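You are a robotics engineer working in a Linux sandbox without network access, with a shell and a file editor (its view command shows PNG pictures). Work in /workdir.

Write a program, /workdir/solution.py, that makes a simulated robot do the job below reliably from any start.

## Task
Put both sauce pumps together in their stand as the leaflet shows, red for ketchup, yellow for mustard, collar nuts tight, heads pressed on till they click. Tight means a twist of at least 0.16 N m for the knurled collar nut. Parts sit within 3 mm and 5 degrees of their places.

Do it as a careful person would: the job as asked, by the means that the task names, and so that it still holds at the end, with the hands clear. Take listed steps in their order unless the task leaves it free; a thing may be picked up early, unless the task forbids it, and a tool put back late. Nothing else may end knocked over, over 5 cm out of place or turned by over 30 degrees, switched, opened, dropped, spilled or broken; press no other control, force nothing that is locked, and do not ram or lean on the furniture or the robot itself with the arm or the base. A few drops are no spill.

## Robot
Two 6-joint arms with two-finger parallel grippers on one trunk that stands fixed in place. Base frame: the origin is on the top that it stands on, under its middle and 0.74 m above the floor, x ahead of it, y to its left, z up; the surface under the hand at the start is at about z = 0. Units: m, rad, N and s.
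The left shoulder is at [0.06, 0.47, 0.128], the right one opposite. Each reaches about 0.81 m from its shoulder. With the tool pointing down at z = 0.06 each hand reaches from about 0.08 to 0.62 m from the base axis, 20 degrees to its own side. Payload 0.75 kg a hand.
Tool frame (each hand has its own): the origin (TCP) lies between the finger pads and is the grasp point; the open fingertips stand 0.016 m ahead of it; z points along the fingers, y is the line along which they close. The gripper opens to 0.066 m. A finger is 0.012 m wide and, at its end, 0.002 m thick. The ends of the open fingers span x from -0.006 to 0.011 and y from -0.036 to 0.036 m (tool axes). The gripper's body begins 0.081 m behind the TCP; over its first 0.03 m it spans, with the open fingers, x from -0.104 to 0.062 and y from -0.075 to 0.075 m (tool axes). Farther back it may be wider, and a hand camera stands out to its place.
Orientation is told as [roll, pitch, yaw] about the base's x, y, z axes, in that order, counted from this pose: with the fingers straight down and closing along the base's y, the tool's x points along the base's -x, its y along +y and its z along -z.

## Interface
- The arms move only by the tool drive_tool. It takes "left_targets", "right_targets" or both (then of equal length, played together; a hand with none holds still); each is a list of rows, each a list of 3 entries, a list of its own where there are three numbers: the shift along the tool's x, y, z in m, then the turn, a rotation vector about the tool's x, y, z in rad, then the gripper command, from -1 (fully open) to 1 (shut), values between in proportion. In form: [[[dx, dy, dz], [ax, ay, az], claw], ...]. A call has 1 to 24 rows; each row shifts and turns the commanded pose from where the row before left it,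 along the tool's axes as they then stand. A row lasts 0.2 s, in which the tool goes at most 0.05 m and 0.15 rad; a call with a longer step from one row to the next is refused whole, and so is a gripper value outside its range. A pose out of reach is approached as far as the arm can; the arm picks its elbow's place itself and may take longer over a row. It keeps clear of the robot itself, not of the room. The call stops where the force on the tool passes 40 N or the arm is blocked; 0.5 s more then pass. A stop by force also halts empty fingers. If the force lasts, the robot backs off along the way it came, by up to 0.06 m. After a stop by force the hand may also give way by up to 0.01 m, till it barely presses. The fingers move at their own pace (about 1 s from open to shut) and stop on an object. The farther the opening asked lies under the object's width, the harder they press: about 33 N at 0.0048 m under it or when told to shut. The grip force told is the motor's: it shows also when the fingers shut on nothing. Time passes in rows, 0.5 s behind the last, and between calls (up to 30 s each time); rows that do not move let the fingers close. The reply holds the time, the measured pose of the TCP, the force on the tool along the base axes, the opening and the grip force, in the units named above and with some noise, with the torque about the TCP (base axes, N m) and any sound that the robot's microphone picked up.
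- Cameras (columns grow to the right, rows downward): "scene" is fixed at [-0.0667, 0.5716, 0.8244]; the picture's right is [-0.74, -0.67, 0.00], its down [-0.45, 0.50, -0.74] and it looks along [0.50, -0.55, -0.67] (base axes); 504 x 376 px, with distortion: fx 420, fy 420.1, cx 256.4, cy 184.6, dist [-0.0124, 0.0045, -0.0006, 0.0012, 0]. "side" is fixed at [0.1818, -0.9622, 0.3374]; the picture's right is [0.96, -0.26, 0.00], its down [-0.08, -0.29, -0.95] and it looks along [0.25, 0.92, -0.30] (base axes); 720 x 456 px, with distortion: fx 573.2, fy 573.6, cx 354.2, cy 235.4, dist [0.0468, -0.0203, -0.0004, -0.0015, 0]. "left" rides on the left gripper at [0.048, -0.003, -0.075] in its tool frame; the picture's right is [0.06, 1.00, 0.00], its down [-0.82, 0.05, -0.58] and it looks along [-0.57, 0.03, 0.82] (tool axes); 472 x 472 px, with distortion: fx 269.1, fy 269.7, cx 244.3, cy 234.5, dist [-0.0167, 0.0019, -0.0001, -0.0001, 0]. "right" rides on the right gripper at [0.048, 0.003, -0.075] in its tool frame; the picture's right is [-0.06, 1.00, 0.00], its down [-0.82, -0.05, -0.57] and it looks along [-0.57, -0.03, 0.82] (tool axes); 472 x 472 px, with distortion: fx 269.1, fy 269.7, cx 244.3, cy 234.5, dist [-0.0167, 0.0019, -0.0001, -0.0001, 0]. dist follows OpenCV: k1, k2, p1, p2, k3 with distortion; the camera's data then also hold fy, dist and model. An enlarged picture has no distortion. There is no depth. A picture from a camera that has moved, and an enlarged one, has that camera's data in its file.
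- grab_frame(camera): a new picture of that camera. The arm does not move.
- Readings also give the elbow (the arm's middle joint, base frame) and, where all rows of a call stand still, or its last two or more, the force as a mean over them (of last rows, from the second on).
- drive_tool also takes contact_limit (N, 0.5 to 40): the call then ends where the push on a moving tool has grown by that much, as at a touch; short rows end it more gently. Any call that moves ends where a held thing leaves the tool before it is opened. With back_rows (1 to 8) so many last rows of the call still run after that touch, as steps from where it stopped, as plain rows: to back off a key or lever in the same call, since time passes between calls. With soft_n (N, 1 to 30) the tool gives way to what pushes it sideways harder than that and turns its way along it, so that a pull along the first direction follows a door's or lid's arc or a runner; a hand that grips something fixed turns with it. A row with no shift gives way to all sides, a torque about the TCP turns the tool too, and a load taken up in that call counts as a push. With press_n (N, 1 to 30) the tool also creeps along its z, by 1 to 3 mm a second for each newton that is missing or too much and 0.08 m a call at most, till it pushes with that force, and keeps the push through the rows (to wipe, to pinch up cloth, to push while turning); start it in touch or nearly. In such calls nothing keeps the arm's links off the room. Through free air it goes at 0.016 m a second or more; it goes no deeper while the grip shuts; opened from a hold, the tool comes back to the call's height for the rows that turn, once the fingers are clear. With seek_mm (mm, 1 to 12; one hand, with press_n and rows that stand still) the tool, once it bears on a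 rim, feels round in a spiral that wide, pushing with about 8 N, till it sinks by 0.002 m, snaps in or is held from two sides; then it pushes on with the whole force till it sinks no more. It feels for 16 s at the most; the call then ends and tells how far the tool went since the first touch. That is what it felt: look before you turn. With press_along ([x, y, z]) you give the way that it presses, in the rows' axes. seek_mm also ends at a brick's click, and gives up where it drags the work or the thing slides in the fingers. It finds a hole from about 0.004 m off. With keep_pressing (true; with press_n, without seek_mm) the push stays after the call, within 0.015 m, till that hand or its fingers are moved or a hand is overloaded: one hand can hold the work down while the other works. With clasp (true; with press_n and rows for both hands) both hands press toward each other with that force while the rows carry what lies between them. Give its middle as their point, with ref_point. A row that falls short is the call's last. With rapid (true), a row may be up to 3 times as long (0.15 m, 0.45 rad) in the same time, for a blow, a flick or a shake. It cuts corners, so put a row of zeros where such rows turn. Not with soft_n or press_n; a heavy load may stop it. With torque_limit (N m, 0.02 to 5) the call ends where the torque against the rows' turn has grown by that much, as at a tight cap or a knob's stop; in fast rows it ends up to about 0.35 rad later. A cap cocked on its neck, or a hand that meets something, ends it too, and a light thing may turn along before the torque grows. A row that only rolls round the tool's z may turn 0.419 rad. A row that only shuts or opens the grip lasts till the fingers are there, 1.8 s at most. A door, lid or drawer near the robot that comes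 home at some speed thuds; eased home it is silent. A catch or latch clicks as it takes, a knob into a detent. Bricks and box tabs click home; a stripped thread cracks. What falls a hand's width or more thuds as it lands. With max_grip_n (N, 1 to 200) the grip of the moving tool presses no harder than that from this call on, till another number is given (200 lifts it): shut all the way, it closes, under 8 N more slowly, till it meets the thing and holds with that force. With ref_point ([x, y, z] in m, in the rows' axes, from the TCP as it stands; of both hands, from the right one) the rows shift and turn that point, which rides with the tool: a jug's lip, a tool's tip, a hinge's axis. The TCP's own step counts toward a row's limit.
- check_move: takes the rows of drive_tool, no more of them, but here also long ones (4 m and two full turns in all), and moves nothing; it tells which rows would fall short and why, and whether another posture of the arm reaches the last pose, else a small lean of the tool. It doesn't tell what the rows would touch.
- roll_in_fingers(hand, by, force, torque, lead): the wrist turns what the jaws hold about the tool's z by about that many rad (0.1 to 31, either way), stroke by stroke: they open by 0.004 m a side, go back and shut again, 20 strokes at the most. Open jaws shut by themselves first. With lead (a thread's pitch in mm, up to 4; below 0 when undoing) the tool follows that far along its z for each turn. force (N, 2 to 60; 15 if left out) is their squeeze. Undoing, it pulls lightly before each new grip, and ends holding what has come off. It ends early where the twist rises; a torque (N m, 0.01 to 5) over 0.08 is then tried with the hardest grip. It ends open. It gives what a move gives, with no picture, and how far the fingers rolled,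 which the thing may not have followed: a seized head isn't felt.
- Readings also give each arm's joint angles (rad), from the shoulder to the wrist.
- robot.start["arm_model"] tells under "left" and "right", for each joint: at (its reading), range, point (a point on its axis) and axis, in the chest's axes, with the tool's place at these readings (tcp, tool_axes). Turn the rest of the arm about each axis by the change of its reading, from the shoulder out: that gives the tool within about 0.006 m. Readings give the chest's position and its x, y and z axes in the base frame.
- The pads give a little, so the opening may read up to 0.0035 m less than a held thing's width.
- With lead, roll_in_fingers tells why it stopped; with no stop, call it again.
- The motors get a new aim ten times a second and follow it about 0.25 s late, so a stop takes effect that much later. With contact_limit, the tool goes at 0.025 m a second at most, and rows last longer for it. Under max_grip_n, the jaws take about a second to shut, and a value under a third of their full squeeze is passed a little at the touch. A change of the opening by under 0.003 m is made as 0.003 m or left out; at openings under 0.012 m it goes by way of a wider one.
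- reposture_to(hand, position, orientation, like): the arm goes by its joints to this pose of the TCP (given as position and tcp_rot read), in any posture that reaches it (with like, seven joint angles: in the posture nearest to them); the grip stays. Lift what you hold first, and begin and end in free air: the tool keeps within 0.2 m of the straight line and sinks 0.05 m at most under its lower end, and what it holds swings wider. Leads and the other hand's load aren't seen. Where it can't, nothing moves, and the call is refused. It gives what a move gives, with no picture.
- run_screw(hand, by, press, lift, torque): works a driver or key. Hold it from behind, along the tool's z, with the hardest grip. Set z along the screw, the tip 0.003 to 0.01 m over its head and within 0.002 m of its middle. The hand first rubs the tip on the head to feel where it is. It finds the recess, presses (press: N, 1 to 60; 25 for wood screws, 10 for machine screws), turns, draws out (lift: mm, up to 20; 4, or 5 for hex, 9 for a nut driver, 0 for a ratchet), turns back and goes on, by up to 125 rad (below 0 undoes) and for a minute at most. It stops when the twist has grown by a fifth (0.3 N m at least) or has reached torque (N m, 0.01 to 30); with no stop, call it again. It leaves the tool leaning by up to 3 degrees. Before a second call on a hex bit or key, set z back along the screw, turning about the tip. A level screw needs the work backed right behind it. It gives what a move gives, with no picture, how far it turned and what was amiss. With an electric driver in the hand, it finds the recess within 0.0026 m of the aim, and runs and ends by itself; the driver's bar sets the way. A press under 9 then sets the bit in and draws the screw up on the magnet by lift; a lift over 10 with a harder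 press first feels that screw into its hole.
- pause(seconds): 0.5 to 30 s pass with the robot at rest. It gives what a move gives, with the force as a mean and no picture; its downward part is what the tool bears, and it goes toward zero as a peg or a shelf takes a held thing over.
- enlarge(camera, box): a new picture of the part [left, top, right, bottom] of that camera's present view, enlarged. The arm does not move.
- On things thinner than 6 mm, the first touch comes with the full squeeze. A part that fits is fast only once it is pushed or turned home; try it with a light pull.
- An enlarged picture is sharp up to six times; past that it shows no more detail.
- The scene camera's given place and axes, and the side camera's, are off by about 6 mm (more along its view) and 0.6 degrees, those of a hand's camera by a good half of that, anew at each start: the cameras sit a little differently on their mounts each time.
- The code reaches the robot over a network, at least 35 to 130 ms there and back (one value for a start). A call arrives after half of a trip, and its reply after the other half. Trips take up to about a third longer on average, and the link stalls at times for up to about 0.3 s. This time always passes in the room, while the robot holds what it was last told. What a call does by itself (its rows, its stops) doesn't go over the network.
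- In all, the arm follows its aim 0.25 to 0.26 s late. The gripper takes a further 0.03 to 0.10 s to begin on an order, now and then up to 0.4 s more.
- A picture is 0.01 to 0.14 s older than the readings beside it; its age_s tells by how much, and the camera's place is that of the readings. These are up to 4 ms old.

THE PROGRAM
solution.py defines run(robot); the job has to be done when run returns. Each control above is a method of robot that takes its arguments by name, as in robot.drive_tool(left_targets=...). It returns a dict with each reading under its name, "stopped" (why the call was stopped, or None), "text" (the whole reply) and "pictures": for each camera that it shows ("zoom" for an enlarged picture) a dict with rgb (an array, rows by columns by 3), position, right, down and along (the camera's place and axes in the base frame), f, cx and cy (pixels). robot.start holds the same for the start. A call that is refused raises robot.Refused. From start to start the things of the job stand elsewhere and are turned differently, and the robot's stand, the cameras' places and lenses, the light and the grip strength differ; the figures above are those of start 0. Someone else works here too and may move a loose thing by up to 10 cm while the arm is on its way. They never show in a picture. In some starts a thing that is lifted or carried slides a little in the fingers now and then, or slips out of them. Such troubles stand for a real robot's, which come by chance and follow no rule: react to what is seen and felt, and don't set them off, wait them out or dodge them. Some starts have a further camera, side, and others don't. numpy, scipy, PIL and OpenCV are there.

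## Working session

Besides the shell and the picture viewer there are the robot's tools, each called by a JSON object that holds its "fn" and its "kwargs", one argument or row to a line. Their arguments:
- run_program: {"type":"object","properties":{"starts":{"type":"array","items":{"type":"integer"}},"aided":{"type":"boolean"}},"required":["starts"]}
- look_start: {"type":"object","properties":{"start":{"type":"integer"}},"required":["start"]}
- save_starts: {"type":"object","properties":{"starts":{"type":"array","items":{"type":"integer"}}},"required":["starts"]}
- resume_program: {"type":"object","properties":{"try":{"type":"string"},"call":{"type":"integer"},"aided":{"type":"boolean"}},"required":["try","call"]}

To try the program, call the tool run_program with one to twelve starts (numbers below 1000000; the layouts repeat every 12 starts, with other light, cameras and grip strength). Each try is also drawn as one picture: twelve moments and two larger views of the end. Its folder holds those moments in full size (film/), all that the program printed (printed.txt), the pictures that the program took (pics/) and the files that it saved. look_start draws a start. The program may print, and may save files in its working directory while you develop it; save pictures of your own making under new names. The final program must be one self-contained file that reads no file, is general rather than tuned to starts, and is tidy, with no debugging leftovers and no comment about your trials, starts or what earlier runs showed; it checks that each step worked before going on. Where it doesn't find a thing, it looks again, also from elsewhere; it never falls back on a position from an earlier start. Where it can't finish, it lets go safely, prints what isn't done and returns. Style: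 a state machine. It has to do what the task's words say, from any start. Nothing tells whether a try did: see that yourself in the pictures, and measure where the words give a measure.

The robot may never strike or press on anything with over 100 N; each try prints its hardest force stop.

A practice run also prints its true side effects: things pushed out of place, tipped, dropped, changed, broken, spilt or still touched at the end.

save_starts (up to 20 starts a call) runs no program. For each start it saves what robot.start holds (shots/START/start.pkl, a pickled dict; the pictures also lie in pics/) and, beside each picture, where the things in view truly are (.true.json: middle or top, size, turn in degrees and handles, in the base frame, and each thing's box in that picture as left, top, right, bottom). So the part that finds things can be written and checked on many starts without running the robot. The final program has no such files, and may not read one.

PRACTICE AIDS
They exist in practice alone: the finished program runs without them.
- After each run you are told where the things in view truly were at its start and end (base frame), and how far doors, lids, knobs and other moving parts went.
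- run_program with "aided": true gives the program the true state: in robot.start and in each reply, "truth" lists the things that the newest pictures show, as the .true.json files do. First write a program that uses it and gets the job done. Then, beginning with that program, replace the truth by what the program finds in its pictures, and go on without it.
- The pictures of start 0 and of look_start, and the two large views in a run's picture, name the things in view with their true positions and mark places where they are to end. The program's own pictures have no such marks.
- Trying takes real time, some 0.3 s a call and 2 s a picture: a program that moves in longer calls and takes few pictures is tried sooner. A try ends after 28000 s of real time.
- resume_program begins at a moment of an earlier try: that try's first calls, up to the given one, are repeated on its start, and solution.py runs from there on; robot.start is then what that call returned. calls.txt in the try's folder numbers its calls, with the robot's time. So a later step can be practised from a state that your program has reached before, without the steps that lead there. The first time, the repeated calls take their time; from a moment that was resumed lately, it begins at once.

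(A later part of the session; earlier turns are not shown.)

```bash
cd /workdir && cat src/00_head.py src/10_geometry.py src/40_atlas.py dev/dbg.py
```

```text
"""Twin sauce pump: puts both pumps together in their stand, in the leaflet's order.

The hand cameras find each part by fitting a model of its edges.  A Kalman filter joins these
fits into one map of the parts and learns on the way how far each arm truly lies from its
readings.  A state machine (class Job) picks, carries, sets in and checks one part after another.
Lengths are in m and angles in rad unless a name says otherwise.
"""
import contextlib
import itertools
import math
from typing import NamedTuple

import cv2
import numpy as np
from scipy.spatial.transform import Rotation

MM = 0.001
DEG = math.pi / 180
X, Y, Z = np.eye(3)


class Trouble(Exception):
    """A step did not work; the text tells what was found."""


class NoWay(Trouble):
    """An arm can't get there; it has not moved."""


class Lost(Trouble):
    """A thing is not where the map has it."""

    def __init__(self, thing):
        super().__init__(f"{thing} is not where it was")
        self.thing = thing
# ---------------------------------------------------------------- rigid motions (4 x 4 matrices)

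def first(entries):
    return entries[0]


def norm(v):
    return float(np.linalg.norm(v))


def unit(v):
    return np.asarray(v, float) / max(norm(v), 1e-12)


def wrap(angle, period=2 * math.pi):
    return (angle + period / 2) % period - period / 2


def skew(v):
    return np.array([[0, -v[2], v[1]], [v[2], 0, -v[0]], [-v[1], v[0], 0]])


def rot(vector):
    return cv2.Rodrigues(np.asarray(vector, float))[0]


def rotvec(matrix):
    return Rotation.from_matrix(matrix[:3, :3]).as_rotvec()


def pose(point=(0, 0, 0), axes=np.eye(3)):
    out = np.eye(4)
    out[:3, :3], out[:3, 3] = axes, point
    return out


def flat(x=0.0, y=0.0, z=0.0, yaw=0.0):
    return pose((x, y, z), rot(Z * yaw))


def inv(frame):
    return pose(-frame[:3, :3].T @ frame[:3, 3], frame[:3, :3].T)


def apply(frame, points):
    return np.asarray(points) @ frame[:3, :3].T + frame[:3, 3]


def nudge(frame, step):
    """The frame shifted by step[:3] and turned about its own origin by step[3:], in outer axes."""
    return pose(frame[:3, 3] + step[:3], rot(step[3:]) @ frame[:3, :3])


def between(start, end):
    """The step that nudges start onto end."""
    return np.r_[end[:3, 3] - start[:3, 3], rotvec(end[:3, :3] @ start[:3, :3].T)]


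def shifted(frame, shift):
    return pose(frame[:3, 3] + shift, frame[:3, :3])


def lever(offset):
    """Turns a step of a frame into the step of a point fixed to it at this offset."""
    out = np.eye(6)
    out[:3, 3:] = -skew(offset)
    return out


def both(axes):
    return np.kron(np.eye(2), axes[:3, :3])


def spread(*sigmas):
    return np.diag(np.square(sigmas))


def heading(vector):
    return math.atan2(vector[1], vector[0])


def lean(frame):
    """How far the frame's z is from straight up."""
    return math.acos(min(1.0, frame[2, 2]))


def pointing(direction):
    """Axes whose z runs this way."""
    return rot(unit(np.cross(Z, direction)) * math.acos(unit(direction)[2]))


DOWN = np.diag([-1.0, 1.0, -1.0])


def tool_axes(azimuth, tilt=0.0):
    """Fingers down, leaning by tilt toward azimuth; the camera looks that way too."""
    return rot(Z * azimuth) @ rot(-Y * tilt) @ DOWN
# ---------------------------------------------------------------- the map

class Atlas:
    """One Kalman filter over the errors of every pose and of both arms."""

    def __init__(self):
        self.cov, self.members = np.zeros((0, 0)), []

    def enrol(self, member, cov):
        size = len(self.cov)
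        self.cov = np.pad(self.cov, (0, len(cov)))
        self.cov[size:, size:] = cov
        self.members.append(member)
        return slice(size, size + len(cov))

    def fade(self, at, keep, fresh):
        """Scales these errors by keep and adds new ones."""
        self.cov[at] *= keep
        self.cov[:, at] *= keep
        self.cov[at, at] += fresh

    def save(self):
        return self.cov.copy(), [dict(vars(member)) for member in self.members]

    def restore(self, saved):
        self.cov = saved[0].copy()
        for member, state in zip(self.members, saved[1]):
            vars(member).update(state)

    def doubt(self, slope):
        return slope @ self.cov @ slope.T

    def correct(self, slope, information, pull):
        """Takes in a measurement of slope @ errors, given in information form."""
        shared = self.cov @ slope.T
        gain = shared @ np.linalg.inv(np.eye(len(slope)) + information @ slope @ shared)
        self.cov -= gain @ information @ shared.T
        self.cov = (self.cov + self.cov.T) / 2
        step = gain @ pull
        for member in self.members:
            member.absorb(step[member.at])


class Body:
    """A pose that hangs on a parent: another body, an arm, or the table (None)."""

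    def __init__(self, atlas, parent, local, cov):
        self.atlas, self.parent, self.local = atlas, parent, local
        self.at = atlas.enrol(self, cov)

    def absorb(self, step):
        self.local = nudge(self.local, step)

    @property
    def pose(self):
        return self.parent.pose @ self.local if self.parent else self.local

    def slope(self):
        """How the pose in the room depends on the atlas's errors."""
        if self.parent:
            base = self.parent.pose
            slope = lever(base[:3, :3] @ self.local[:3, 3]) @ self.parent.slope()
        else:
            base, slope = np.eye(4), np.zeros((6, len(self.atlas.cov)))
        slope[:, self.at] += both(base)
        return slope

    def seen_from(self, other):
        """The pose in the other's frame, and its slope."""
        here, there = self.pose, other.pose
        return inv(there) @ here, both(there).T @ (self.slope() - lever(here[:3, 3] - there[:3, 3]) @ other.slope())

    def settle(self, parent, local, cov):
        """Starts afresh on a new parent."""
        self.parent, self.local = parent, local
        self.atlas.fade(self.at, 0.0, cov)

    def loosen(self, cov):
        self.atlas.fade(self.at, 1.0, cov)


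class Thing(Body):
    """A part, a rack, the stand or the leaflet; its origin is the middle of its foot (of a ball, its centre)."""

    def __init__(self, atlas, kind, colour=None):
        super().__init__(atlas, None, np.eye(4), np.zeros((6, 6)))
        self.kind, self.colour, self.shape = kind, colour, SHAPES[kind]
        self.home, self.play, self.firm = None, None, False

    def __str__(self):
        return f"the {self.colour} pump's {self.kind}" if self.colour else f"the {self.kind}"

    def lineage(self):
        """What it rests in, from the lowest up, and itself."""
        return (self.parent.lineage() if isinstance(self.parent, Thing) else []) + [self]

    def family(self):
        """Itself and all that rests in it."""
        return [thing for thing in self.atlas.members if isinstance(thing, Thing) and self in thing.lineage()]

    def slack(self):
        """How far it may have moved unnoticed: on the table, in a seat or in the fingers."""
        if self.parent is None:
            return sliding(8 * MM, 6 * DEG)
        return loose(4 * MM, 6 * DEG) if isinstance(self.parent, Thing) else pinched(5 * MM, 8 * DEG)

    def rest_in(self, parent, home, play):
        """Puts it in a seat, where it has this much play."""
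        self.home, self.play = home, play
        self.settle(parent, home, play)

    def shake(self, keep=0.6):
        """After a touch it may have slid on the table, or within its play."""
        if self.parent is None:
            self.loosen(sliding(1 * MM, 0.5 * DEG))
        else:
            self.local = nudge(self.home, keep * between(self.home, self.local))
            self.atlas.fade(self.at, keep, self.play * (1 - keep ** 2))


def sliding(shift, turn):
    return spread(shift, shift, 0, 0, 0, turn)


def on_table(shift, turn):
    return spread(shift, shift, 0.2 * MM, 0.1 * DEG, 0.1 * DEG, turn)


def pinched(shift, turn):
    """How a thing gives between two flat pads."""
    return spread(shift, shift / 6, shift, turn / 5, turn, turn / 5)


def loose(shift, turn):
    return spread(shift, shift, shift, turn, turn, turn)
# ---- development hooks
import pickle, time, os, sys, traceback, builtins
np.set_printoptions(precision=1, suppress=True, linewidth=200)
U6 = np.r_[[1000] * 3, [1 / DEG] * 3]
LOG = open('log.txt', 'w', buffering=1)
def say(*a): builtins.print(*a, file=LOG)
def print(*a):
    say('PRINT', *a); builtins.print(str(' '.join(map(str, a)))[:110]) if D.prints < 7 or not str(a[0]).startswith('trouble') else 0; D.prints += 1
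class D: n = 0; ov = None; view = None; moves = []; calls = 0; robot = None; truth = []; known = {}; save = True; t = 0; prints = 0; quiet = False; stop = None
def flush(keep=0):
    while len(D.ovs) > keep:
        view = next(iter(D.ovs)); ov = D.ovs.pop(view)
        if D.save: os.makedirs('ov', exist_ok=True); cv2.imwrite('ov/%04d.jpg' % view.n, ov[..., ::-1], [1, 80])
D.ovs = {}; D.fits = []
_vinit = View.__init__
def _vinit2(self, *a): _vinit(self, *a); self.n = D.calls
View.__init__ = _vinit2
_init = Fit.__init__
def _fit(self, view, frame, cov, points, tangents):
    _init(self, view, frame, cov, points, tangents)
    D.last = 'n%d q%.2f b%.0f s%.1f %s' % (len(points), self.quality, self.blur, self.surprise, self.step * U6)
    if D.quiet: return
    if view not in D.ovs:
        flush(3); D.ovs[view] = cv2.resize(view.rgb, None, fx=1.3, fy=1.3, interpolation=cv2.INTER_CUBIC)
    for f, c, r in ((frame, (255, 0, 255), 4), (nudge(frame, self.step), (0, 255, 255) if self.quality > Eyes.SURE else (0, 0, 255), 7)):
        for u in view.project(apply(f, points)): cv2.circle(D.ovs[view], tuple(int(v) for v in np.round(np.clip(((u + .5) * 1.3 - .5) * 8, -1e5, 1e5))), r, c, -1, cv2.LINE_AA, 3)
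Fit.__init__ = _fit
_efit = Eyes.fit
def _efit2(self, view, thing):
    r = _efit(self, view, thing)
    if not D.quiet and r[0]: D.fits.append((view.n, thing.kind, nudge(r[0].frame, r[0].step), r[0].quality, r[0].points, view.camera.name, thing.parent is not None and not isinstance(thing.parent, Thing)))
    if not D.quiet and r[0]: say('   fit c%d %s x%.1f %-9s' % (view.n, view.camera.name[:2], view.focal / view.camera.lens.focal, (thing.colour or '-')[0] + thing.kind), D.last)
    return r
Eyes.fit = _efit2
_look = Eyes.look
def _look2(self, cameras, things, frame=()):
    r = _look(self, cameras, things, frame)
    if not D.quiet: say('   LOOK c%d' % D.calls, '+'.join(c.name[:2] for c in cameras), ' '.join('%s:%s' % (t.kind, '-' if q is None else '%.2f' % q) for t, q in r.items()))
    return r
Eyes.look = _look2
def _quiet(name):
    f = getattr(Finder, name)
    def g(self, thing, shots, *a):
        D.quiet = True; t = time.process_time()
        try: r = f(self, thing, shots, *a)
        finally: D.quiet = False
        say('  ', name, thing, len(shots), r, thing.pose[:3, 3] * 1e3, 'yaw %.0f lean %.0f cpu %.1f' % (heading(thing.pose[:3, 0]) / DEG, lean(thing.pose) / DEG, time.process_time() - t)); return r
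    setattr(Finder, name, g)
_quiet('find'); _quiet('recheck')
def extra(r): return [l for l in r['text'].split('\n') if not l.startswith(('left', 'right', 'chest', 't:'))]
class Spy:
    def __init__(s, r): D.robot = s; s.r = r; s.start = r.start; s.Refused = r.Refused; s.note(r.start)
    def note(s, r):
        D.t = r.get('t', D.t)
        if r.get('truth'):
            t = r['truth']; D.truth = t['things'] if isinstance(t, dict) and 'things' in t else t
    def __getattr__(s, k):
        f = getattr(s.r, k)
        def g(**a):
            D.calls += 1; r = f(**a); s.note(r)
            if k not in ('enlarge', 'grab_frame'):
                D.moves.append((D.calls, k, {x: y for x, y in a.items() if 'targets' not in x}, {x: y for x, y in r.items() if x not in ('pictures', 'truth', 'text')}))
                if extra(r): say('  NOTE c%d' % D.calls, extra(r))
            return r
        return g
_drive = Arm.drive
def _drive2(self, path, *a, **k):
    b = self.pose; _drive(self, path, *a, **k)
    say('    c%d %s drive%d %s miss %s F %s w %.1f' % (D.calls, self.side[0], len(path), between(b, self.tool_at(path[-1]))[:3] * 1e3, between(self.tool_at(path[-1]), self.pose)[:3] * 1e3, np.array(self.reply[self.side + '_force']), self.opening * 1e3))
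Arm.drive = _drive2
_push = Arm.push
def _push2(self, f):
    r = _push(self, f); say('    c%d push F %.1f at %s' % (D.calls, r, self.pose[:3, 3] * 1e3)); return r
Arm.push = _push2
def tell(part):
    for t in D.truth:
        if t['name'].split()[-1] == part.kind and norm(np.array(t['centre'][:2]) - part.pose[:2, 3]) < .045: say('  TRUTH', t['name'], np.array(t['centre']) * 1e3, 'yaw', t.get('yaw'), 'tilt', t.get('tilt'), '| mine', part.pose[:3, 3] * 1e3, 'yaw %.1f lean %.1f' % (heading(part.pose[:3, 0]) / DEG, lean(part.pose) / DEG), 'stand', [x['yaw'] for x in D.truth if 'stand' in x['name']])
def _state(name):
    f = getattr(Job, name)
    def g(self):
        p = self.part; a = self.arm; info = ''
        if name == 'choose':
            checkpoint(self)
            if D.stop and self.steps and self.steps[0][1] == D.stop: return self.finish
        if name in ('recover', 'search'): checkpoint(self)
        if name == 'reach': info = '%s tilt %.0f az %.0f -> %s' % (a.side, math.acos(np.clip(-self.over_part()[2, 2], -1, 1)) / DEG, heading(-self.over_part()[:3, 0]) / DEG, self.way[0].guide or self.way[0].mouth[:2, 3] * 1e3)
        if name in ('carry', 'line_up', 'back_off', 'let_go'): info = 'h%.0f inhand %s lean %.1f miss %s tilt %.0f' % (self.way[min(self.halt, len(self.way) - 1)].height * 1e3, (part_shift(self)) * U6, lean(p.pose) / DEG, self.miss(self.way[min(self.halt, len(self.way) - 1)])[:3] * 1e3, math.acos(np.clip(-a.pose[2, 2], -1, 1)) / DEG)
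        say('STATE %s c%d t%.0f real%.0f cpu%.0f' % (name, D.calls, D.t, time.time() - T0, time.process_time()), '' if name == 'choose' else p, info)
        try: return f(self)
        finally:
            if name in ('verify', 'tighten', 'press'): say('  RESULT', p, p.local[:3, 3] * 1e3, 'lean %.1f' % (lean(p.local) / DEG)); tell(p)
    g.__name__ = name; setattr(Job, name, g)
def part_shift(job):
    return min((between(h, job.part.local) for h in alike(job.part.kind, inv(job.grip))), key=lambda s: norm(s[3:]) + 20 * norm(s[:3]))
for _n in 'survey search choose reach grasp carry line_up lower back_off let_go verify tighten press recover give_up finish'.split(): _state(_n)
class _P(pickle.Pickler):
    def persistent_id(s, o):
        if o is D.robot: return 'robot'
        if isinstance(o, type) and globals().get(o.__name__) is o: return 'class:' + o.__name__
        for k, v in SHAPES.items():
            if o is v: return 'shape:' + k
class _U(pickle.Unpickler):
    def persistent_load(s, p): return D.robot if p == 'robot' else SHAPES[p[6:]] if p.startswith('shape:') else globals()[p[6:]]
def checkpoint(job):
    for a in job.cell.arms: a.reply = {k: v for k, v in a.reply.items() if k not in ('pictures', 'truth')}
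    os.makedirs('ck', exist_ok=True)
    with open('ck/%04d.pkl' % D.calls, 'wb') as f: _P(f).dump(job)
def restore(run, call):
    D.calls = call
    return _U(open('/workdir/runs/%s/ck/%04d.pkl' % (run, call), 'rb')).load()
T0 = time.time()
RESUME = None
def run(robot):
    robot = Spy(robot)
    try:
        if RESUME: job = restore(*RESUME[:2]); job.run(getattr(job, RESUME[2]))
        else: job = Job(robot); job.run(job.survey)
    except Exception: say(traceback.format_exc()); builtins.print(traceback.format_exc()[-400:])
    finally: flush(); pickle.dump(D.moves, open('moves.pkl', 'wb')); pickle.dump(D.fits, open('fits.pkl', 'wb')); say('END c%d t%.0f real%.0f' % (D.calls, D.t, time.time() - T0))
```

```bash
cd /workdir && cat src/50_vision.py src/75_finder.py
```

```text
# ---------------------------------------------------------------- fitting shapes to pictures

BINS = 8


def picture_pose(picture):
    axes = np.transpose([picture["right"], picture["down"], picture["along"]])
    return pose(picture["position"], Rotation.from_matrix(axes).as_matrix())


def direction_bin(vectors):
    return np.round(np.arctan2(vectors[..., 1], vectors[..., 0]) * BINS / math.pi).astype(int) % BINS


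class Lens:
    """A pinhole camera's picture plane."""

    def __init__(self, picture):
        self.focal, self.centre = picture["f"], np.array([picture["cx"], picture["cy"]])
        self.size = np.array(np.shape(picture["rgb"])[1::-1])

    def project(self, points):
        return points[..., :2] / np.maximum(points[..., 2:], 1e-3) * self.focal + self.centre

    def shows(self, points, border=3):
        spots = self.project(points)
        return (points[..., 2] > 0.02) & (spots > border).all(-1) & (spots < self.size - 1 - border).all(-1)

    def rays(self, spots):
        spots = (np.asarray(spots, float) - self.centre) / self.focal
        return np.concatenate([spots, np.ones_like(spots[..., :1])], -1)

    def trace(self, frame, points, tangents):
        """For edge points of a thing at frame: spots, normals, and the spots' slopes for a step of the frame."""
        placed = apply(frame, points)
        depth = np.maximum(placed[:, 2:], 1e-3)
        by_shift = np.zeros((len(points), 2, 3))
        by_shift[:, 0, 0] = by_shift[:, 1, 1] = 1
        by_shift[:, :, 2] = -placed[:, :2] / depth
        by_shift *= (self.focal / depth)[:, None]
        by_turn = np.cross((placed - frame[:3, 3])[:, None], by_shift)
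        along = np.einsum("nij,nj->ni", by_shift, tangents @ frame[:3, :3].T)
        normals = along[:, ::-1] * (-1, 1) / (np.linalg.norm(along, axis=1, keepdims=True) + 1e-9)
        return self.project(placed), normals, np.concatenate([by_shift, by_turn], 2)


class View(Lens):
    """An undistorted picture with its gradients and, per direction, the distance to the nearest edge."""

    def __init__(self, picture, camera):
        super().__init__(picture)
        self.camera, self.rgb = camera, np.asarray(picture["rgb"], np.uint8)
        smooth = cv2.GaussianBlur(self.rgb.astype(np.float32), (0, 0), 0.9)
        level = cv2.GaussianBlur(smooth.mean(2), (0, 0), 5)[..., None] + 30
        self.gx, self.gy = (cv2.Sobel(smooth, cv2.CV_32F, *order, scale=1 / 8) / level for order in ((1, 0), (0, 1)))
        xx, xy, yy = ((a * b).sum(2) for a, b in ((self.gx, self.gx), (self.gx, self.gy), (self.gy, self.gy)))
        self.faint = max(0.014, 2.5 * float(np.percentile(np.sqrt(xx + yy), 30)))
        scale = 100 * math.sqrt(3) / self.faint
        scaled = [np.clip(g * scale, -32000, 32000).astype(np.int16) for g in (self.gx, self.gy)]
        edges = cv2.Canny(*scaled, 100, 180, L2gradient=True) > 0
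        turn = np.arctan2(2 * xy, xx - yy) / 2 * BINS / math.pi
        blanks = [(~edges | (abs(wrap(turn - k, BINS)) > 0.95)).astype(np.uint8) for k in range(BINS)]
        self.distance = np.minimum([cv2.distanceTransform(blank, cv2.DIST_L2, 3) for blank in blanks], 999).astype(np.float16)
        red, green, blue = smooth.transpose(2, 0, 1) + 4
        table = np.median(smooth[:self.size[1] // 3].sum(2))
        self.colours = {"red": (red > 1.6 * green) & (red > 1.6 * blue),
                        "yellow": (green > 1.9 * blue) & (red > green) & (red < 1.6 * green),
                        "green": (green > 1.25 * red) & (green > 1.1 * blue),
                        "dark": smooth.sum(2) < 0.75 * table}

    def pixels(self, spots):
        return tuple(np.clip(np.rint(spots[..., i]).astype(np.intp), 0, self.size[i] - 1) for i in (1, 0))

    def nearness(self, spots, bins, reach):
        """1 on an edge of the right direction, falling to 0 beyond reach pixels."""
        y, x = self.pixels(spots)
        return np.exp(-0.5 * np.square(np.minimum(self.distance[bins, y, x].astype(np.float32) / reach, 9)))

    def crossings(self, spots, normals, reach):
        """How far along each normal the likeliest edge lies, and how clear it is (0 to 1)."""
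        offsets = np.arange(-reach - 0.5, reach + 0.6, 0.5)
        places = (spots[:, None] + offsets[:, None] * normals[:, None]).astype(np.float32)
        gx, gy = (cv2.remap(g, places, None, cv2.INTER_LINEAR) for g in (self.gx, self.gy))
        nx, ny = normals[:, None, :1], normals[:, None, 1:]
        profile = np.linalg.norm(gx * nx + gy * ny, axis=2) - np.linalg.norm(gx * ny - gy * nx, axis=2)
        middle = profile[:, 1:-1]
        peaks = (middle >= profile[:, :-2]) & (middle > profile[:, 2:]) & (middle > self.faint)
        merit = peaks * np.sqrt(np.clip(middle, 0, 8 * self.faint)) * np.exp(-0.5 * (offsets[1:-1] / (0.6 * reach)) ** 2)
        rows, best = np.arange(len(spots)), merit.argmax(1) + 1
        before, peak, after = (profile[rows, best + k] for k in (-1, 0, 1))
        found = merit.max(1) > 0
        offset = offsets[best] + 0.25 * (before - after) / np.minimum(before - 2 * peak + after, -1e-9)
        return np.where(found, offset, 0), found * np.clip(peak / (2.5 * self.faint), 0, 1)


class Camera(Body):
    """A camera on an arm's hand, or in the room."""

    ON_HAND = spread(3.5 * MM, 3.5 * MM, 5.5 * MM, 0.5 * DEG, 0.5 * DEG, 0.5 * DEG)
    IN_ROOM = loose(8 * MM, 0.6 * DEG)

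    def __init__(self, robot, atlas, name, arm=None):
        picture = robot.start["pictures"][name]
        self.robot, self.name, self.lens, self.mount = robot, name, Lens(picture), picture_pose(picture)
        if arm:
            self.mount = inv(arm.chain.forward(arm.joints)) @ self.mount
        super().__init__(atlas, arm, self.mount, self.ON_HAND if arm else self.IN_ROOM)

    def view(self, box=None):
        """A new view of this part of its picture."""
        box = [0, 0, *self.lens.size] if box is None else box
        picture = self.robot.enlarge(camera=self.name, box=[int(edge) for edge in box])["pictures"]["zoom"]
        if self.parent:
            self.parent.place(self.parent.joints, picture_pose(picture) @ inv(self.mount))
        return View(picture, self)


class Fit:
    """The step, likely under cov, that lays a thing's visible edges best onto a view's edges."""

    SCATTER = 1.2
    FLOOR = spread(0.1 * MM, 0.1 * MM, 0.2 * MM, 0.15 * DEG, 0.15 * DEG, 0.1 * DEG)
    SIZE_ERROR = 0.15 * MM

    def __init__(self, view, frame, cov, points, tangents):
        self.view, self.frame, self.points, self.tangents = view, frame, points, tangents
        farther = np.r_[apply(frame, points.mean(0)), 0, 0, 0] * self.SIZE_ERROR / norm(points.std(0))
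        floor = self.FLOOR + np.outer(farther, farther) + sliding(0.3 * frame[2, 3] / view.focal, 0)
        self.cov = cov + floor
        self.prior = np.linalg.inv(self.cov)
        _, self.quality, self.step, information, pull = max(map(self.refine, self.search()), key=lambda fit: fit[0])
        soften = np.linalg.inv(np.eye(6) + information @ floor)
        self.information, self.pull = soften @ information, soften @ pull
        self.surprise = math.sqrt(self.step @ self.prior @ self.step)

    def search(self):
        """A few different good steps, found by annealing a cloud of guesses."""
        thin = slice(None, None, 1 + len(self.points) // 160)
        spots, normals, slopes = self.view.trace(self.frame, self.points[thin], self.tangents[thin])
        across, bins = np.einsum("ni,nij->nj", normals, slopes), direction_bin(normals)
        stiffness = across.T @ across / len(across)
        self.blur = math.sqrt(np.trace(stiffness @ self.cov))
        reach = max(1.5, 0.4 * self.blur)
        random = np.random.default_rng(0)
        guesses = random.standard_normal((2000 if reach > 3 else 500, 6)) @ np.linalg.cholesky(self.cov).T * 1.3
        guesses[0] = 0
        while True:
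            moved = spots + (guesses @ slopes.reshape(-1, 6).T).reshape(len(guesses), -1, 2)
            merit = self.view.nearness(moved, bins, reach).mean(1) - 0.004 * ((guesses @ self.prior) * guesses).sum(1)
            ranked = guesses[np.argsort(-merit)[:300]]
            last, reach = reach < 1.3, max(1.2, 0.7 * reach)
            kept = self.distinct(ranked, stiffness, 1.5 if last else 0.7 * reach, 3 if last else 24)
            if last:
                return kept
            jitter = np.linalg.cholesky(np.linalg.inv(2 * self.prior + 3 * stiffness / reach ** 2))
            guesses = np.r_[kept, np.repeat(kept, 30, 0) + random.standard_normal((30 * len(kept), 6)) @ jitter.T]

    @staticmethod
    def distinct(ranked, stiffness, apart, count):
        kept = []
        while len(ranked) and len(kept) < count:
            kept.append(ranked[0])
            gaps = ranked - ranked[0]
            ranked = ranked[((gaps @ stiffness) * gaps).sum(1) > apart ** 2]
        return np.array(kept)

    def refine(self, step):
        """Robust least squares from this step: merit, quality, step, information and pull."""
        for reach in (4, 3, 3, 2, 2, 2):
            spots, normals, slopes = self.view.trace(nudge(self.frame, step), self.points, self.tangents)
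            across = np.einsum("ni,nij->nj", normals, slopes)
            offsets, clear = self.view.crossings(spots, normals, reach)
            weights = clear / (1 + (offsets / (0.4 * reach)) ** 2) / self.SCATTER ** 2
            information = across.T @ (across * weights[:, None])
            pull = across.T @ (weights * (offsets + across @ step))
            step = np.linalg.solve(information + self.prior, pull)
        quality = float(np.mean(np.minimum(2 * clear, 1) * np.exp(-0.5 * (offsets / 1.2) ** 2)))
        return quality - 0.004 * step @ self.prior @ step, quality, step, information, pull
# ---------------------------------------------------------------- finding things on the table

class Shot(NamedTuple):
    """A whole picture, and the joint readings that it was taken at."""
    arm: Arm
    joints: np.ndarray
    view: View


class Template:
    """The level edges and the coloured spots of a thing and its load, as they show from above."""

    def __init__(self, root):
        family = [(thing, inv(root.pose) @ thing.pose) for thing in root.family()]

        def open_above(points):
            return ~np.any([thing.shape.hides(apply(inv(at), points), apply(inv(at), Z * 3)) for thing, at in family], 0)

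        points = np.concatenate([apply(at, thing.shape.points) for thing, at in family])
        tangents = np.concatenate([thing.shape.tangents @ at[:3, :3].T for thing, at in family])
        kept = np.flatnonzero(open_above(points) & (abs(tangents[:, 2]) < 0.1) & (points[:, 2] > 2 * MM))
        kept = kept[::1 + len(kept) // 70]
        self.points, self.tangents = points[kept], tangents[kept]
        along = abs(self.tangents[:, 0]) > abs(self.tangents[:, 1])
        self.groups = [group for group in (along, ~along) if group.any()]
        spots = [(apply(at, point), colour or thing.colour) for thing, at in family for point, colour in thing.shape.spots]
        self.spots = [(point, colour) for point, colour in spots if open_above(point[None])[0]]
        self.radius = max(norm(point[:2]) for point in [*self.points, *(point for point, _ in self.spots)])
        self.cell = max(3 * MM, self.radius / 25)
        period = {"jar": math.pi / 2, "lid": math.pi / 2, "nut": 0.01}.get(root.kind, 2 * math.pi)
        self.yaws = steps(0, period, 1.5 * self.cell / self.radius)[:-1]

    def match(self, view, camera, free, centre, reach):
        """The best few scores and poses on the table within reach of centre; only free pixels count."""
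        rim, half = math.ceil(self.radius / self.cell) + 1, math.ceil(reach / self.cell)
        line = np.arange(-half - rim, half + rim + 1) * self.cell
        cells = np.stack(np.meshgrid(line + centre[0], line + centre[1], [0.0], indexing="ij"), -1)[:, :, 0]
        planes, layers = {}, {}

        def plane(height):
            if height not in planes:
                points = apply(inv(camera), cells + Z * height).astype(np.float32)
                spots = view.project(points)
                planes[height] = points, spots, view.shows(points) & free[view.pixels(spots)]
            return planes[height]

        def layer(height, channel):
            points, spots, usable = plane(height)
            if isinstance(channel, str):
                painted = view.colours[channel][view.pixels(spots)] & usable
                return np.minimum(2 * cv2.blur(painted.astype(np.float32), (3, 3)), 1)
            along = (rot(Z * channel * math.pi / BINS) @ X) @ camera[:3, :3]
            across = (along[:2] * points[..., 2:] - points[..., :2] * along[2])[..., ::-1] * (-1, 1)
            near = view.nearness(spots, direction_bin(across), 0.8 * self.cell * view.focal / abs(points[..., 2]))
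            near = (near * usable).astype(np.float32)
            return near - cv2.blur(near, (9, 9))

        def mean(marks):
            total = np.zeros((2 * half + 1, 2 * half + 1), np.float32)
            for point, channel in marks:
                key = round(point[2] / self.cell) * self.cell, channel
                if key not in layers:
                    layers[key] = layer(*key)
                i, j = rim + np.rint(point[:2] / self.cell).astype(int)
                total += layers[key][i:i + len(total), j:j + len(total)]
            return total / max(len(marks), 1)

        scores = []
        for turn in (rot(Z * yaw) for yaw in self.yaws):
            sides = [mean(list(zip(self.points[group] @ turn.T, direction_bin(self.tangents[group] @ turn.T))))
                     for group in self.groups]
            edges = 0.75 * np.min(sides, 0) + 0.25 * np.max(sides, 0)
            scores.append(edges + 0.5 * mean([(turn @ point, colour) for point, colour in self.spots]))
        best, turns, found = np.max(scores, 0), np.argmax(scores, 0), []
        for _ in range(3):
            i, j = np.unravel_index(best.argmax(), best.shape)
            found.append((float(best[i, j]), flat(*cells[i + rim, j + rim], self.yaws[turns[i, j]])))
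            best[max(i - 6, 0):i + 7, max(j - 6, 0):j + 7] = -1
        return found


class Finder:
    """Finds a thing in some shots; it counts as found only where two of them agree on it."""

    def __init__(self, eyes):
        self.eyes, self.atlas = eyes, eyes.atlas

    def free_pixels(self, shot):
        """The pixels that neither a known thing nor a finger covers."""
        arm, free = shot.arm, np.ones(shot.view.size[::-1], np.uint8)
        fingers = hand_boxes(arm.opening)[:2 * len(FINGER_SLABS)]
        clouds = [apply(thing.pose, thing.shape.cloud) for thing in self.eyes.things]
        for cloud in clouds + [apply(arm.pose, grid(*box.T)) for box in fingers]:
            spots = shot.view.project(apply(inv(arm.camera.pose), cloud)).clip(-5000, 5000)
            cv2.fillConvexPoly(free, cv2.convexHull(spots.astype(np.int32)), 0)
        return cv2.erode(free, np.ones((5, 5))) > 0

    def guesses(self, template, shots, near):
        found = []
        for shot in shots:
            shot.arm.stand_at(shot.joints)
            camera = shot.arm.camera.pose
            centre, reach = near or (camera[:3, 3] + 0.3 * camera[:3, 2], 0.33 + template.radius)
            matches = template.match(shot.view, camera, self.free_pixels(shot), centre, reach)
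            found += [(score, shot, frame) for score, frame in matches if score > 0.15]
        return sorted(found, key=lambda guess: -guess[0])[:10]

    @staticmethod
    def painted(template, thing, shot):
        """Whether each of the thing's colours shows at about half of its spots or more."""
        frame, view, shown = inv(shot.arm.camera.pose) @ thing.pose, shot.view, {}
        for point, colour in template.spots:
            around = view.project(apply(frame, point)) + grid((-1.5, 0, 1.5), (-1.5, 0, 1.5))
            shown.setdefault(colour, []).append(view.colours[colour][view.pixels(around)].any())
        return all(np.mean(spots) > 0.39 for spots in shown.values())

    def confirm(self, template, thing, lead, shots):
        """Fits the thing where the template matched in the lead shot, then checks it in the others."""
        lead.arm.stand_at(lead.joints)
        frame, slope = thing.seen_from(lead.arm.camera)
        sight, up = unit(frame[:3, 3]), frame[:3, 2]
        matched = np.zeros((6, 6))
        matched[:3, :3] = (np.eye(3) - np.outer(sight, sight)) / (1.2 * template.cell) ** 2
        matched[3:, 3:] = np.outer(up, up) / (4 * DEG) ** 2
        self.atlas.correct(slope, matched, np.zeros(6))
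        quality = self.eyes.check(lead.view, thing)
        if not quality or not self.painted(template, thing, lead):
            return False

        agreed = self.votes(thing, [shot for shot in shots if shot is not lead])
        return bool(agreed) and quality + max(agreed) > (1.15 if template.spots else 1.35)

    def votes(self, thing, shots, shifty=False):
        """The qualities of the thing's good fits to these shots, unless most that should show it don't."""
        def shown(shot):
            shot.arm.stand_at(shot.joints)
            return len(self.eyes.visible(shot.arm.camera, thing, shot.view)[0])

        votes = [self.eyes.locate([shot.view], thing) if shifty else self.eyes.check(shot.view, thing)
                 for shot in sorted(shots, key=shown, reverse=True) if shown(shot)]
        agreed = [vote for vote in votes if vote]
        return agreed if len(agreed) > votes.count(0) / 2 else []

    def attempt(self, thing, shots, test):
        """Keeps what test does to the atlas, and the thing on the map, only if it comes out true."""
        family, saved, now = thing.family(), self.atlas.save(), {shot.arm: shot.arm.joints for shot in shots}
        self.eyes.things += [member for member in family if member not in self.eyes.things]
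        if not test():
            self.forget(thing)
            self.atlas.restore(saved)
            return False
        for arm, joints in now.items():
            arm.stand_at(joints)
        return True

    def forget(self, thing):
        self.eyes.things[:] = [other for other in self.eyes.things if other not in thing.family()]

    def recheck(self, thing, shots):
        """Whether the thing is where the atlas has it, or nearly."""
        return self.attempt(thing, shots, lambda: sum(sorted(self.votes(thing, shots, True))[-2:]) > 1.3)

    def find(self, thing, shots, near=None):
        """Looks for a thing that stands on the table, anywhere or within near = (centre, reach)."""
        def stands(shot, frame):
            thing.settle(None, frame, on_table(0.1, 30 * DEG))
            return self.confirm(template, thing, shot, shots)

        self.forget(thing)
        template, saved = Template(thing), self.atlas.save()
        guesses = self.guesses(template, shots, near)
        self.atlas.restore(saved)
        return any(self.attempt(thing, shots, lambda: stands(shot, frame)) for _, shot, frame in guesses)
```

```bash
cd /workdir && cat src/30_shapes.py; ls runs; du -sh runs; df -h . | tail -1
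```

```text
# ---------------------------------------------------------------- the parts' shapes (given in mm)

def steps(low, high, pitch):
    return np.linspace(low, high, max(2, int(math.ceil((high - low) / pitch)) + 1))


def grid(*ranges):
    return np.array(list(itertools.product(*ranges)), float)


def circle(count):
    angles = np.linspace(0, 2 * math.pi, count, endpoint=False)
    return np.c_[np.cos(angles), np.sin(angles), np.zeros(count)]


class Shape:
    """Edges and coloured spots to match in pictures, and solids that hide things and must not be touched."""

    def __init__(self):
        self.points, self.tangents, self.cloud = np.zeros((3, 0, 3))
        self.tubes, self.balls, self.boxes, self.drums, self.spots = [], [], [], [], []

    def paint(self, colour, points):
        """Marks points of this colour; None stands for the pump's own."""
        self.spots += [(np.multiply(point, MM), colour) for point in points]

    def curve(self, points, tangents):
        self.points = np.r_[self.points, np.asarray(points) * MM]
        self.tangents = np.r_[self.tangents, np.broadcast_to(tangents, np.shape(points))]

    def line(self, start, end, count):
        way = np.subtract(end, start)
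        self.curve(start + (np.arange(count)[:, None] + 0.5) / count * way, unit(way))

    def rectangle(self, xs, ys, z, pitch, corner=0.0):
        for y in ys:
            self.line((xs[0] + corner, y, z), (xs[1] - corner, y, z), round((xs[1] - xs[0]) / pitch))
        for x in xs:
            self.line((x, ys[0] + corner, z), (x, ys[1] - corner, z), round((ys[1] - ys[0]) / pitch))

    def square(self, half, z, pitch, corner=0.0):
        self.rectangle((-half, half), (-half, half), z, pitch, corner)

    def ring(self, radius, z, count):
        self.curve(circle(count) * radius + Z * z, np.cross(Z, circle(count)))

    def tube(self, start, end, radius, count):
        self.tubes.append((np.multiply(start, MM), np.multiply(end, MM), radius * MM, count))

    def box(self, xs, ys, zs):
        self.boxes.append(np.sort([xs, ys, zs]).T * MM)
        xs, ys, zs = (steps(low, high, 8 * MM) for low, high in self.boxes[-1].T)
        self.cloud = np.r_[self.cloud, grid(xs, ys, zs[-1:]), grid(xs[[0, -1]], ys[[0, -1]], zs[:-1])]

    def drum(self, radius, low, high):
        self.drums.append(np.multiply((radius, low, high), MM))
        rings = [circle(8 + int(radius / 1.5)) * radius + Z * z for z in steps(low, high, 10)]
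        self.cloud = np.r_[self.cloud, np.concatenate(rings + [[Z * high]]) * MM]

    def bounds(self):
        """Boxes round all the solids."""
        return np.array(self.boxes + [[(-r, -r, low), (r, r, high)] for r, low, high in self.drums])

    def edges(self, eye):
        """Points and tangents of all edges, with the outlines of round parts as seen from eye."""
        points, tangents = [self.points], [self.tangents]
        for start, end, radius, count in self.tubes:
            axis = unit(end - start)
            sight = eye - start - axis * ((eye - start) @ axis)
            near = min(radius / norm(sight), 0.999)
            side = np.cross(axis, unit(sight)) * math.sqrt(1 - near * near)
            middle = start + (np.arange(count)[:, None] + 0.5) / count * (end - start) + radius * near * unit(sight)
            points += [middle + radius * side, middle - radius * side]
            tangents.append(np.tile(axis, (2 * count, 1)))
        for centre, radius, count in self.balls:
            sight, near = unit(eye - centre), radius / norm(eye - centre)
            across = unit(np.cross(sight, (0.6, 0.8, 0)))
            spokes = circle(count)[:, :2] @ [across, np.cross(sight, across)]
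            points.append(centre + radius * (near * sight + math.sqrt(1 - near * near) * spokes))
            tangents.append(np.cross(sight, spokes))
        return np.concatenate(points), np.concatenate(tangents)

    def hides(self, points, eye, skin=0.4 * MM):
        """Which of the points lie behind a solid, seen from eye."""
        ray = eye - points
        ray = np.where(abs(ray) < 1e-9, 1e-9, ray)
        hidden = np.zeros(len(points), bool)
        for low, high in self.boxes:
            a, b = (low + skin - points) / ray, (high - skin - points) / ray
            hidden |= np.maximum(np.minimum(a, b).max(1), 0) < np.minimum(np.maximum(a, b).min(1), 1)
        for radius, low, high in self.drums:
            square, mixed = (ray[:, :2] ** 2).sum(1), (ray[:, :2] * points[:, :2]).sum(1)
            root = np.sqrt(np.maximum(mixed ** 2 - square * ((points[:, :2] ** 2).sum(1) - (radius - skin) ** 2), 0))
            a, b = (low + skin - points[:, 2]) / ray[:, 2], (high - skin - points[:, 2]) / ray[:, 2]
            enter = np.maximum.reduce([(-mixed - root) / square, np.minimum(a, b), 0 * a])
            leave = np.minimum.reduce([(-mixed + root) / square, np.maximum(a, b), 1 + 0 * a])
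            hidden |= enter < leave
        return hidden


BAY_X = {"red": -56.1, "yellow": 56.1}
BAY_Y, BAY_FLOOR = 9.1, 8.5


def stand_shape():
    shape = Shape()
    shape.rectangle((-111.8, 111.8), (-65, 65), BAY_FLOOR, 7)
    shape.box((-111.8, 111.8), (-65, 65), (0, BAY_FLOOR))
    for colour, x in BAY_X.items():
        shape.paint(colour, grid((x - 28, x, x + 28), (-56, -45), [BAY_FLOOR]))
        for half in (38.5, 42.3):
            shape.rectangle((x - half, x + half), (BAY_Y - half, BAY_Y + half), 40.8, 7)
        shape.rectangle((x - 37, x + 37), (-61.5, -39.6), BAY_FLOOR, 5)
        front = BAY_Y - 42.3
        shape.line((x - 37.1, front, 13.2), (x + 37.1, front, 13.2), 12)
        for side in (-1, 1):
            shape.line((x + side * 37.1, front, 13.2), (x + side * 37.1, front, 40.2), 5)
            shape.box((x + side * 38.5, x + side * 42.3), (BAY_Y - 42.3, BAY_Y + 42.3), (0, 41))
            shape.box((x - 42.3, x + 42.3), (BAY_Y + side * 38.5, BAY_Y + side * 42.3), (0, 41))
    return shape


def rack_shape():
    shape = Shape()
    shape.rectangle((-91.7, 50.4), (-24, 24), 19.5, 4)
    shape.line((90.4, -24, 5), (90.4, 24, 5), 12)
    for y in (-24, 24):
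        shape.line((50.4, y, 5), (90.4, y, 5), 10)
        shape.line((-91.7, y, 0), (90.4, y, 0), 24)
    shape.box((-91.7, 50.4), (-24, 24), (0, 19.5))
    shape.box((50.4, 90.4), (-24, 24), (0, 5))
    return shape


def jar_shape():
    shape = Shape()
    shape.square(37.5, 79.4, 4, corner=6)
    shape.square(34.7, 79.4, 4, corner=6)
    shape.square(37.5, 0.5, 5, corner=6)
    for x, y in grid((-32.5, 32.5), (-32.5, 32.5)):
        shape.tube((x, y, 4), (x, y, 76), 5, 12)
    for side in (-1, 1):
        shape.box((side * 34.5, side * 37.5), (-34, 34), (0, 80))
        shape.box((-34, 34), (side * 34.5, side * 37.5), (0, 80))
    shape.box((-35.5, 35.5), (-35.5, 35.5), (0, 76))
    return shape


def lid_shape():
    shape = Shape()
    shape.square(40, 10.6, 3.5)
    shape.square(40, 7, 7)
    shape.ring(17.2, 27, 30)
    shape.ring(15.3, 27, 30)
    shape.tube((0, 0, 13), (0, 0, 25), 18, 4)
    shape.paint("dark", grid((-30, 30), (-30, 30), [10.6]))
    shape.box((-40, 40), (-40, 40), (7, 10.6))
    shape.box((-33, 33), (-33, 33), (0, 7))
    shape.drum(17.5, 7, 27)
    return shape


def barrel_shape():
    shape = Shape()
    shape.tube((0, 0, 3), (0, 0, 88), 14, 24)
    shape.ring(14, 0.5, 24)
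    shape.ring(17.5, 90, 16)
    shape.ring(17.5, 93, 30)
    shape.tube((0, 0, 95), (0, 0, 103), 14, 3)
    shape.ring(14, 104, 30)
    shape.ring(11.9, 104, 30)
    shape.ring(10.9, 102.7, 30)
    shape.drum(14, 0, 103)
    shape.drum(17.5, 90, 93)
    return shape


def ball_shape():
    shape = Shape()
    shape.balls.append((np.zeros(3), 7 * MM, 36))
    shape.paint("green", [(0, 0, 6)])
    shape.drum(6, -7, 6)
    return shape


def spring_shape():
    shape = Shape()
    shape.tube((0, 0, 2), (0, 0, 54), 9.75, 20)
    shape.ring(9.75, 55, 30)
    shape.drum(9.75, 0, 56)
    return shape


def piston_shape():
    shape = Shape()
    shape.tube((0, 0, 20), (0, 0, 73), 5.85, 24)
    shape.tube((0, 0, 77), (0, 0, 86), 4.7, 5)
    shape.ring(3.7, 88, 16)
    shape.ring(5.85, 75, 16)
    shape.ring(10.3, 14.3, 32)
    shape.ring(10.1, 0.7, 32)
    shape.tube((0, 0, 2), (0, 0, 13), 10.3, 6)
    shape.paint(None, [(0, 0, 87)])
    shape.drum(10.3, 0.5, 14.3)
    shape.drum(5.85, 14.3, 75)
    shape.drum(4.7, 75, 87)
    return shape


def nut_shape():
    shape = Shape()
    shape.ring(20, 26, 48)
    shape.ring(6.7, 26, 36)
    shape.ring(22.6, 0, 36)
    shape.tube((0, 0, 3), (0, 0, 20), 22.9, 6)
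    shape.drum(23, 0, 22)
    shape.drum(20, 22, 26)
    return shape


def head_shape():
    shape = Shape()
    shape.ring(15.6, 21.2, 36)
    shape.ring(16, 0, 36)
    shape.tube((0, 0, 2), (0, 0, 19), 16, 6)
    shape.tube((0, -19, 16.2), (0, -48, 14.7), 3.9, 18)
    shape.paint(None, [*(circle(4) * 9 + Z * 23), *grid([0], (-24, -33, -42, -50), [19])])
    shape.drum(15.8, 0, 21)
    shape.drum(11.5, 21, 23.6)
    shape.box((-3, 3), (-49, -16), (12.6, 18.4))
    shape.box((-3, 3), (-59, -49), (5, 17))
    return shape


def leaflet_shape():
    shape, board = Shape(), pose(axes=rot(X * 60 * DEG))
    shape.rectangle((-212, 212), (7.6, 308), 0, 9)
    for up in (103.5, 190.6, 278):
        shape.line((-203, up, 0), (203, up, 0), 36)
    for x in (-101.4, 0, 101.4):
        shape.line((x, 103.5, 0), (x, 278, 0), 16)
    shape.points, shape.tangents = apply(board, shape.points), apply(board, shape.tangents)
    shape.paint("red", apply(board, [(95, 58, 0), (95, 27, 0), (-60, 30, 0), (-42, 86, 0), (-178, 220, 0)]))
    shape.paint("yellow", apply(board, [(155, 58, 0), (155, 27, 0), (-8, 28, 0), (-6, 82, 0), (-137, 212, 0)]))
    shape.box((-212, 212), (0, 170), (0, 4))
    shape.boxes += [np.array([(-212, 0.58 * z + 13, z), (212, 0.58 * z + 28, z + 20)]) * MM for z in range(6, 250, 20)]
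    shape.cloud = np.r_[shape.cloud[::5], apply(board, grid(steps(-216, 216, 14), steps(0, 312, 14), [4]) * MM)]
    return shape


SHAPES = {"stand": stand_shape(), "rack": rack_shape(), "jar": jar_shape(), "lid": lid_shape(),
          "barrel": barrel_shape(), "ball": ball_shape(), "spring": spring_shape(),
          "piston": piston_shape(), "nut": nut_shape(), "head": head_shape(), "leaflet": leaflet_shape()}

FINGER_TIP = 16 * MM
FINGER_SLABS = [((8, 16), (-5, 9.5), 5.5), ((0, 8), (-8, 11), 9), ((-14, 0), (-13, 14), 15),
                ((-34, -14), (-22, 20), 26), ((-81, -34), (-34, 27), 28)]
HAND_BOXES = [((-31, 31), (-81, 81), (-116, -76)), ((34, 70), (-24, 24), (-104, -66)),
              ((-126, -31), (-31, 31), (-151, -80)), ((-45, 45), (-45, 45), (-235, -110))]


def finger_shape(opening):
    """Both fingers in the tool's frame."""
    shape, half = Shape(), opening / MM / 2
    for side in (-1, 1):
        inner, outer = np.array([-2.18, side * half, 16]), np.array([7.76, side * (half + 1.83), 16])
        shape.line(inner, (7.76, side * half, 16), 10)
        shape.line(inner, inner + np.array([-0.359, side * 0.1, -1]) * 45, 24)
        shape.line(outer, outer + np.array([0.205, side * 0.42, -1]) * 26, 16)
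    return shape


def limb(start, end, radius):
    """A round solid between two points of the room, and its pose."""
    shape = Shape()
    shape.drums.append((radius, 0.0, norm(end - start)))
    return shape, pose(start, pointing(end - start))


def hand_boxes(opening):
    """Boxes round the fingers, the gripper's body and its cameras, in the tool's frame."""
    half = opening / MM / 2
    fingers = [(xs, (side * half, side * (half + thick)), zs) for zs, xs, thick in FINGER_SLABS for side in (-1, 1)]
    return np.sort(fingers + HAND_BOXES).transpose(0, 2, 1) * MM
002_start0
003_start0
004_start0
005_start0
006_start0
007_start0
008_start0
009_start0
010_start3
011_start0
012_start0
013_start0
014_start0
015_start0
016_start0
017_start0
018_start0
018_start1
018_start10
018_start11
018_start2
018_start3
018_start4
018_start5
018_start6
018_start7
018_start8
018_start9
019_start0
019_start1
019_start2
019_start3
019_start4
019_start5
020_start3
020_start4
021_start10
021_start11
021_start6
021_start7
021_start8
021_start9
022_start8
023_start8
2.6G	runs
/dev/vda        252G  4.1G   78G   5% /
```

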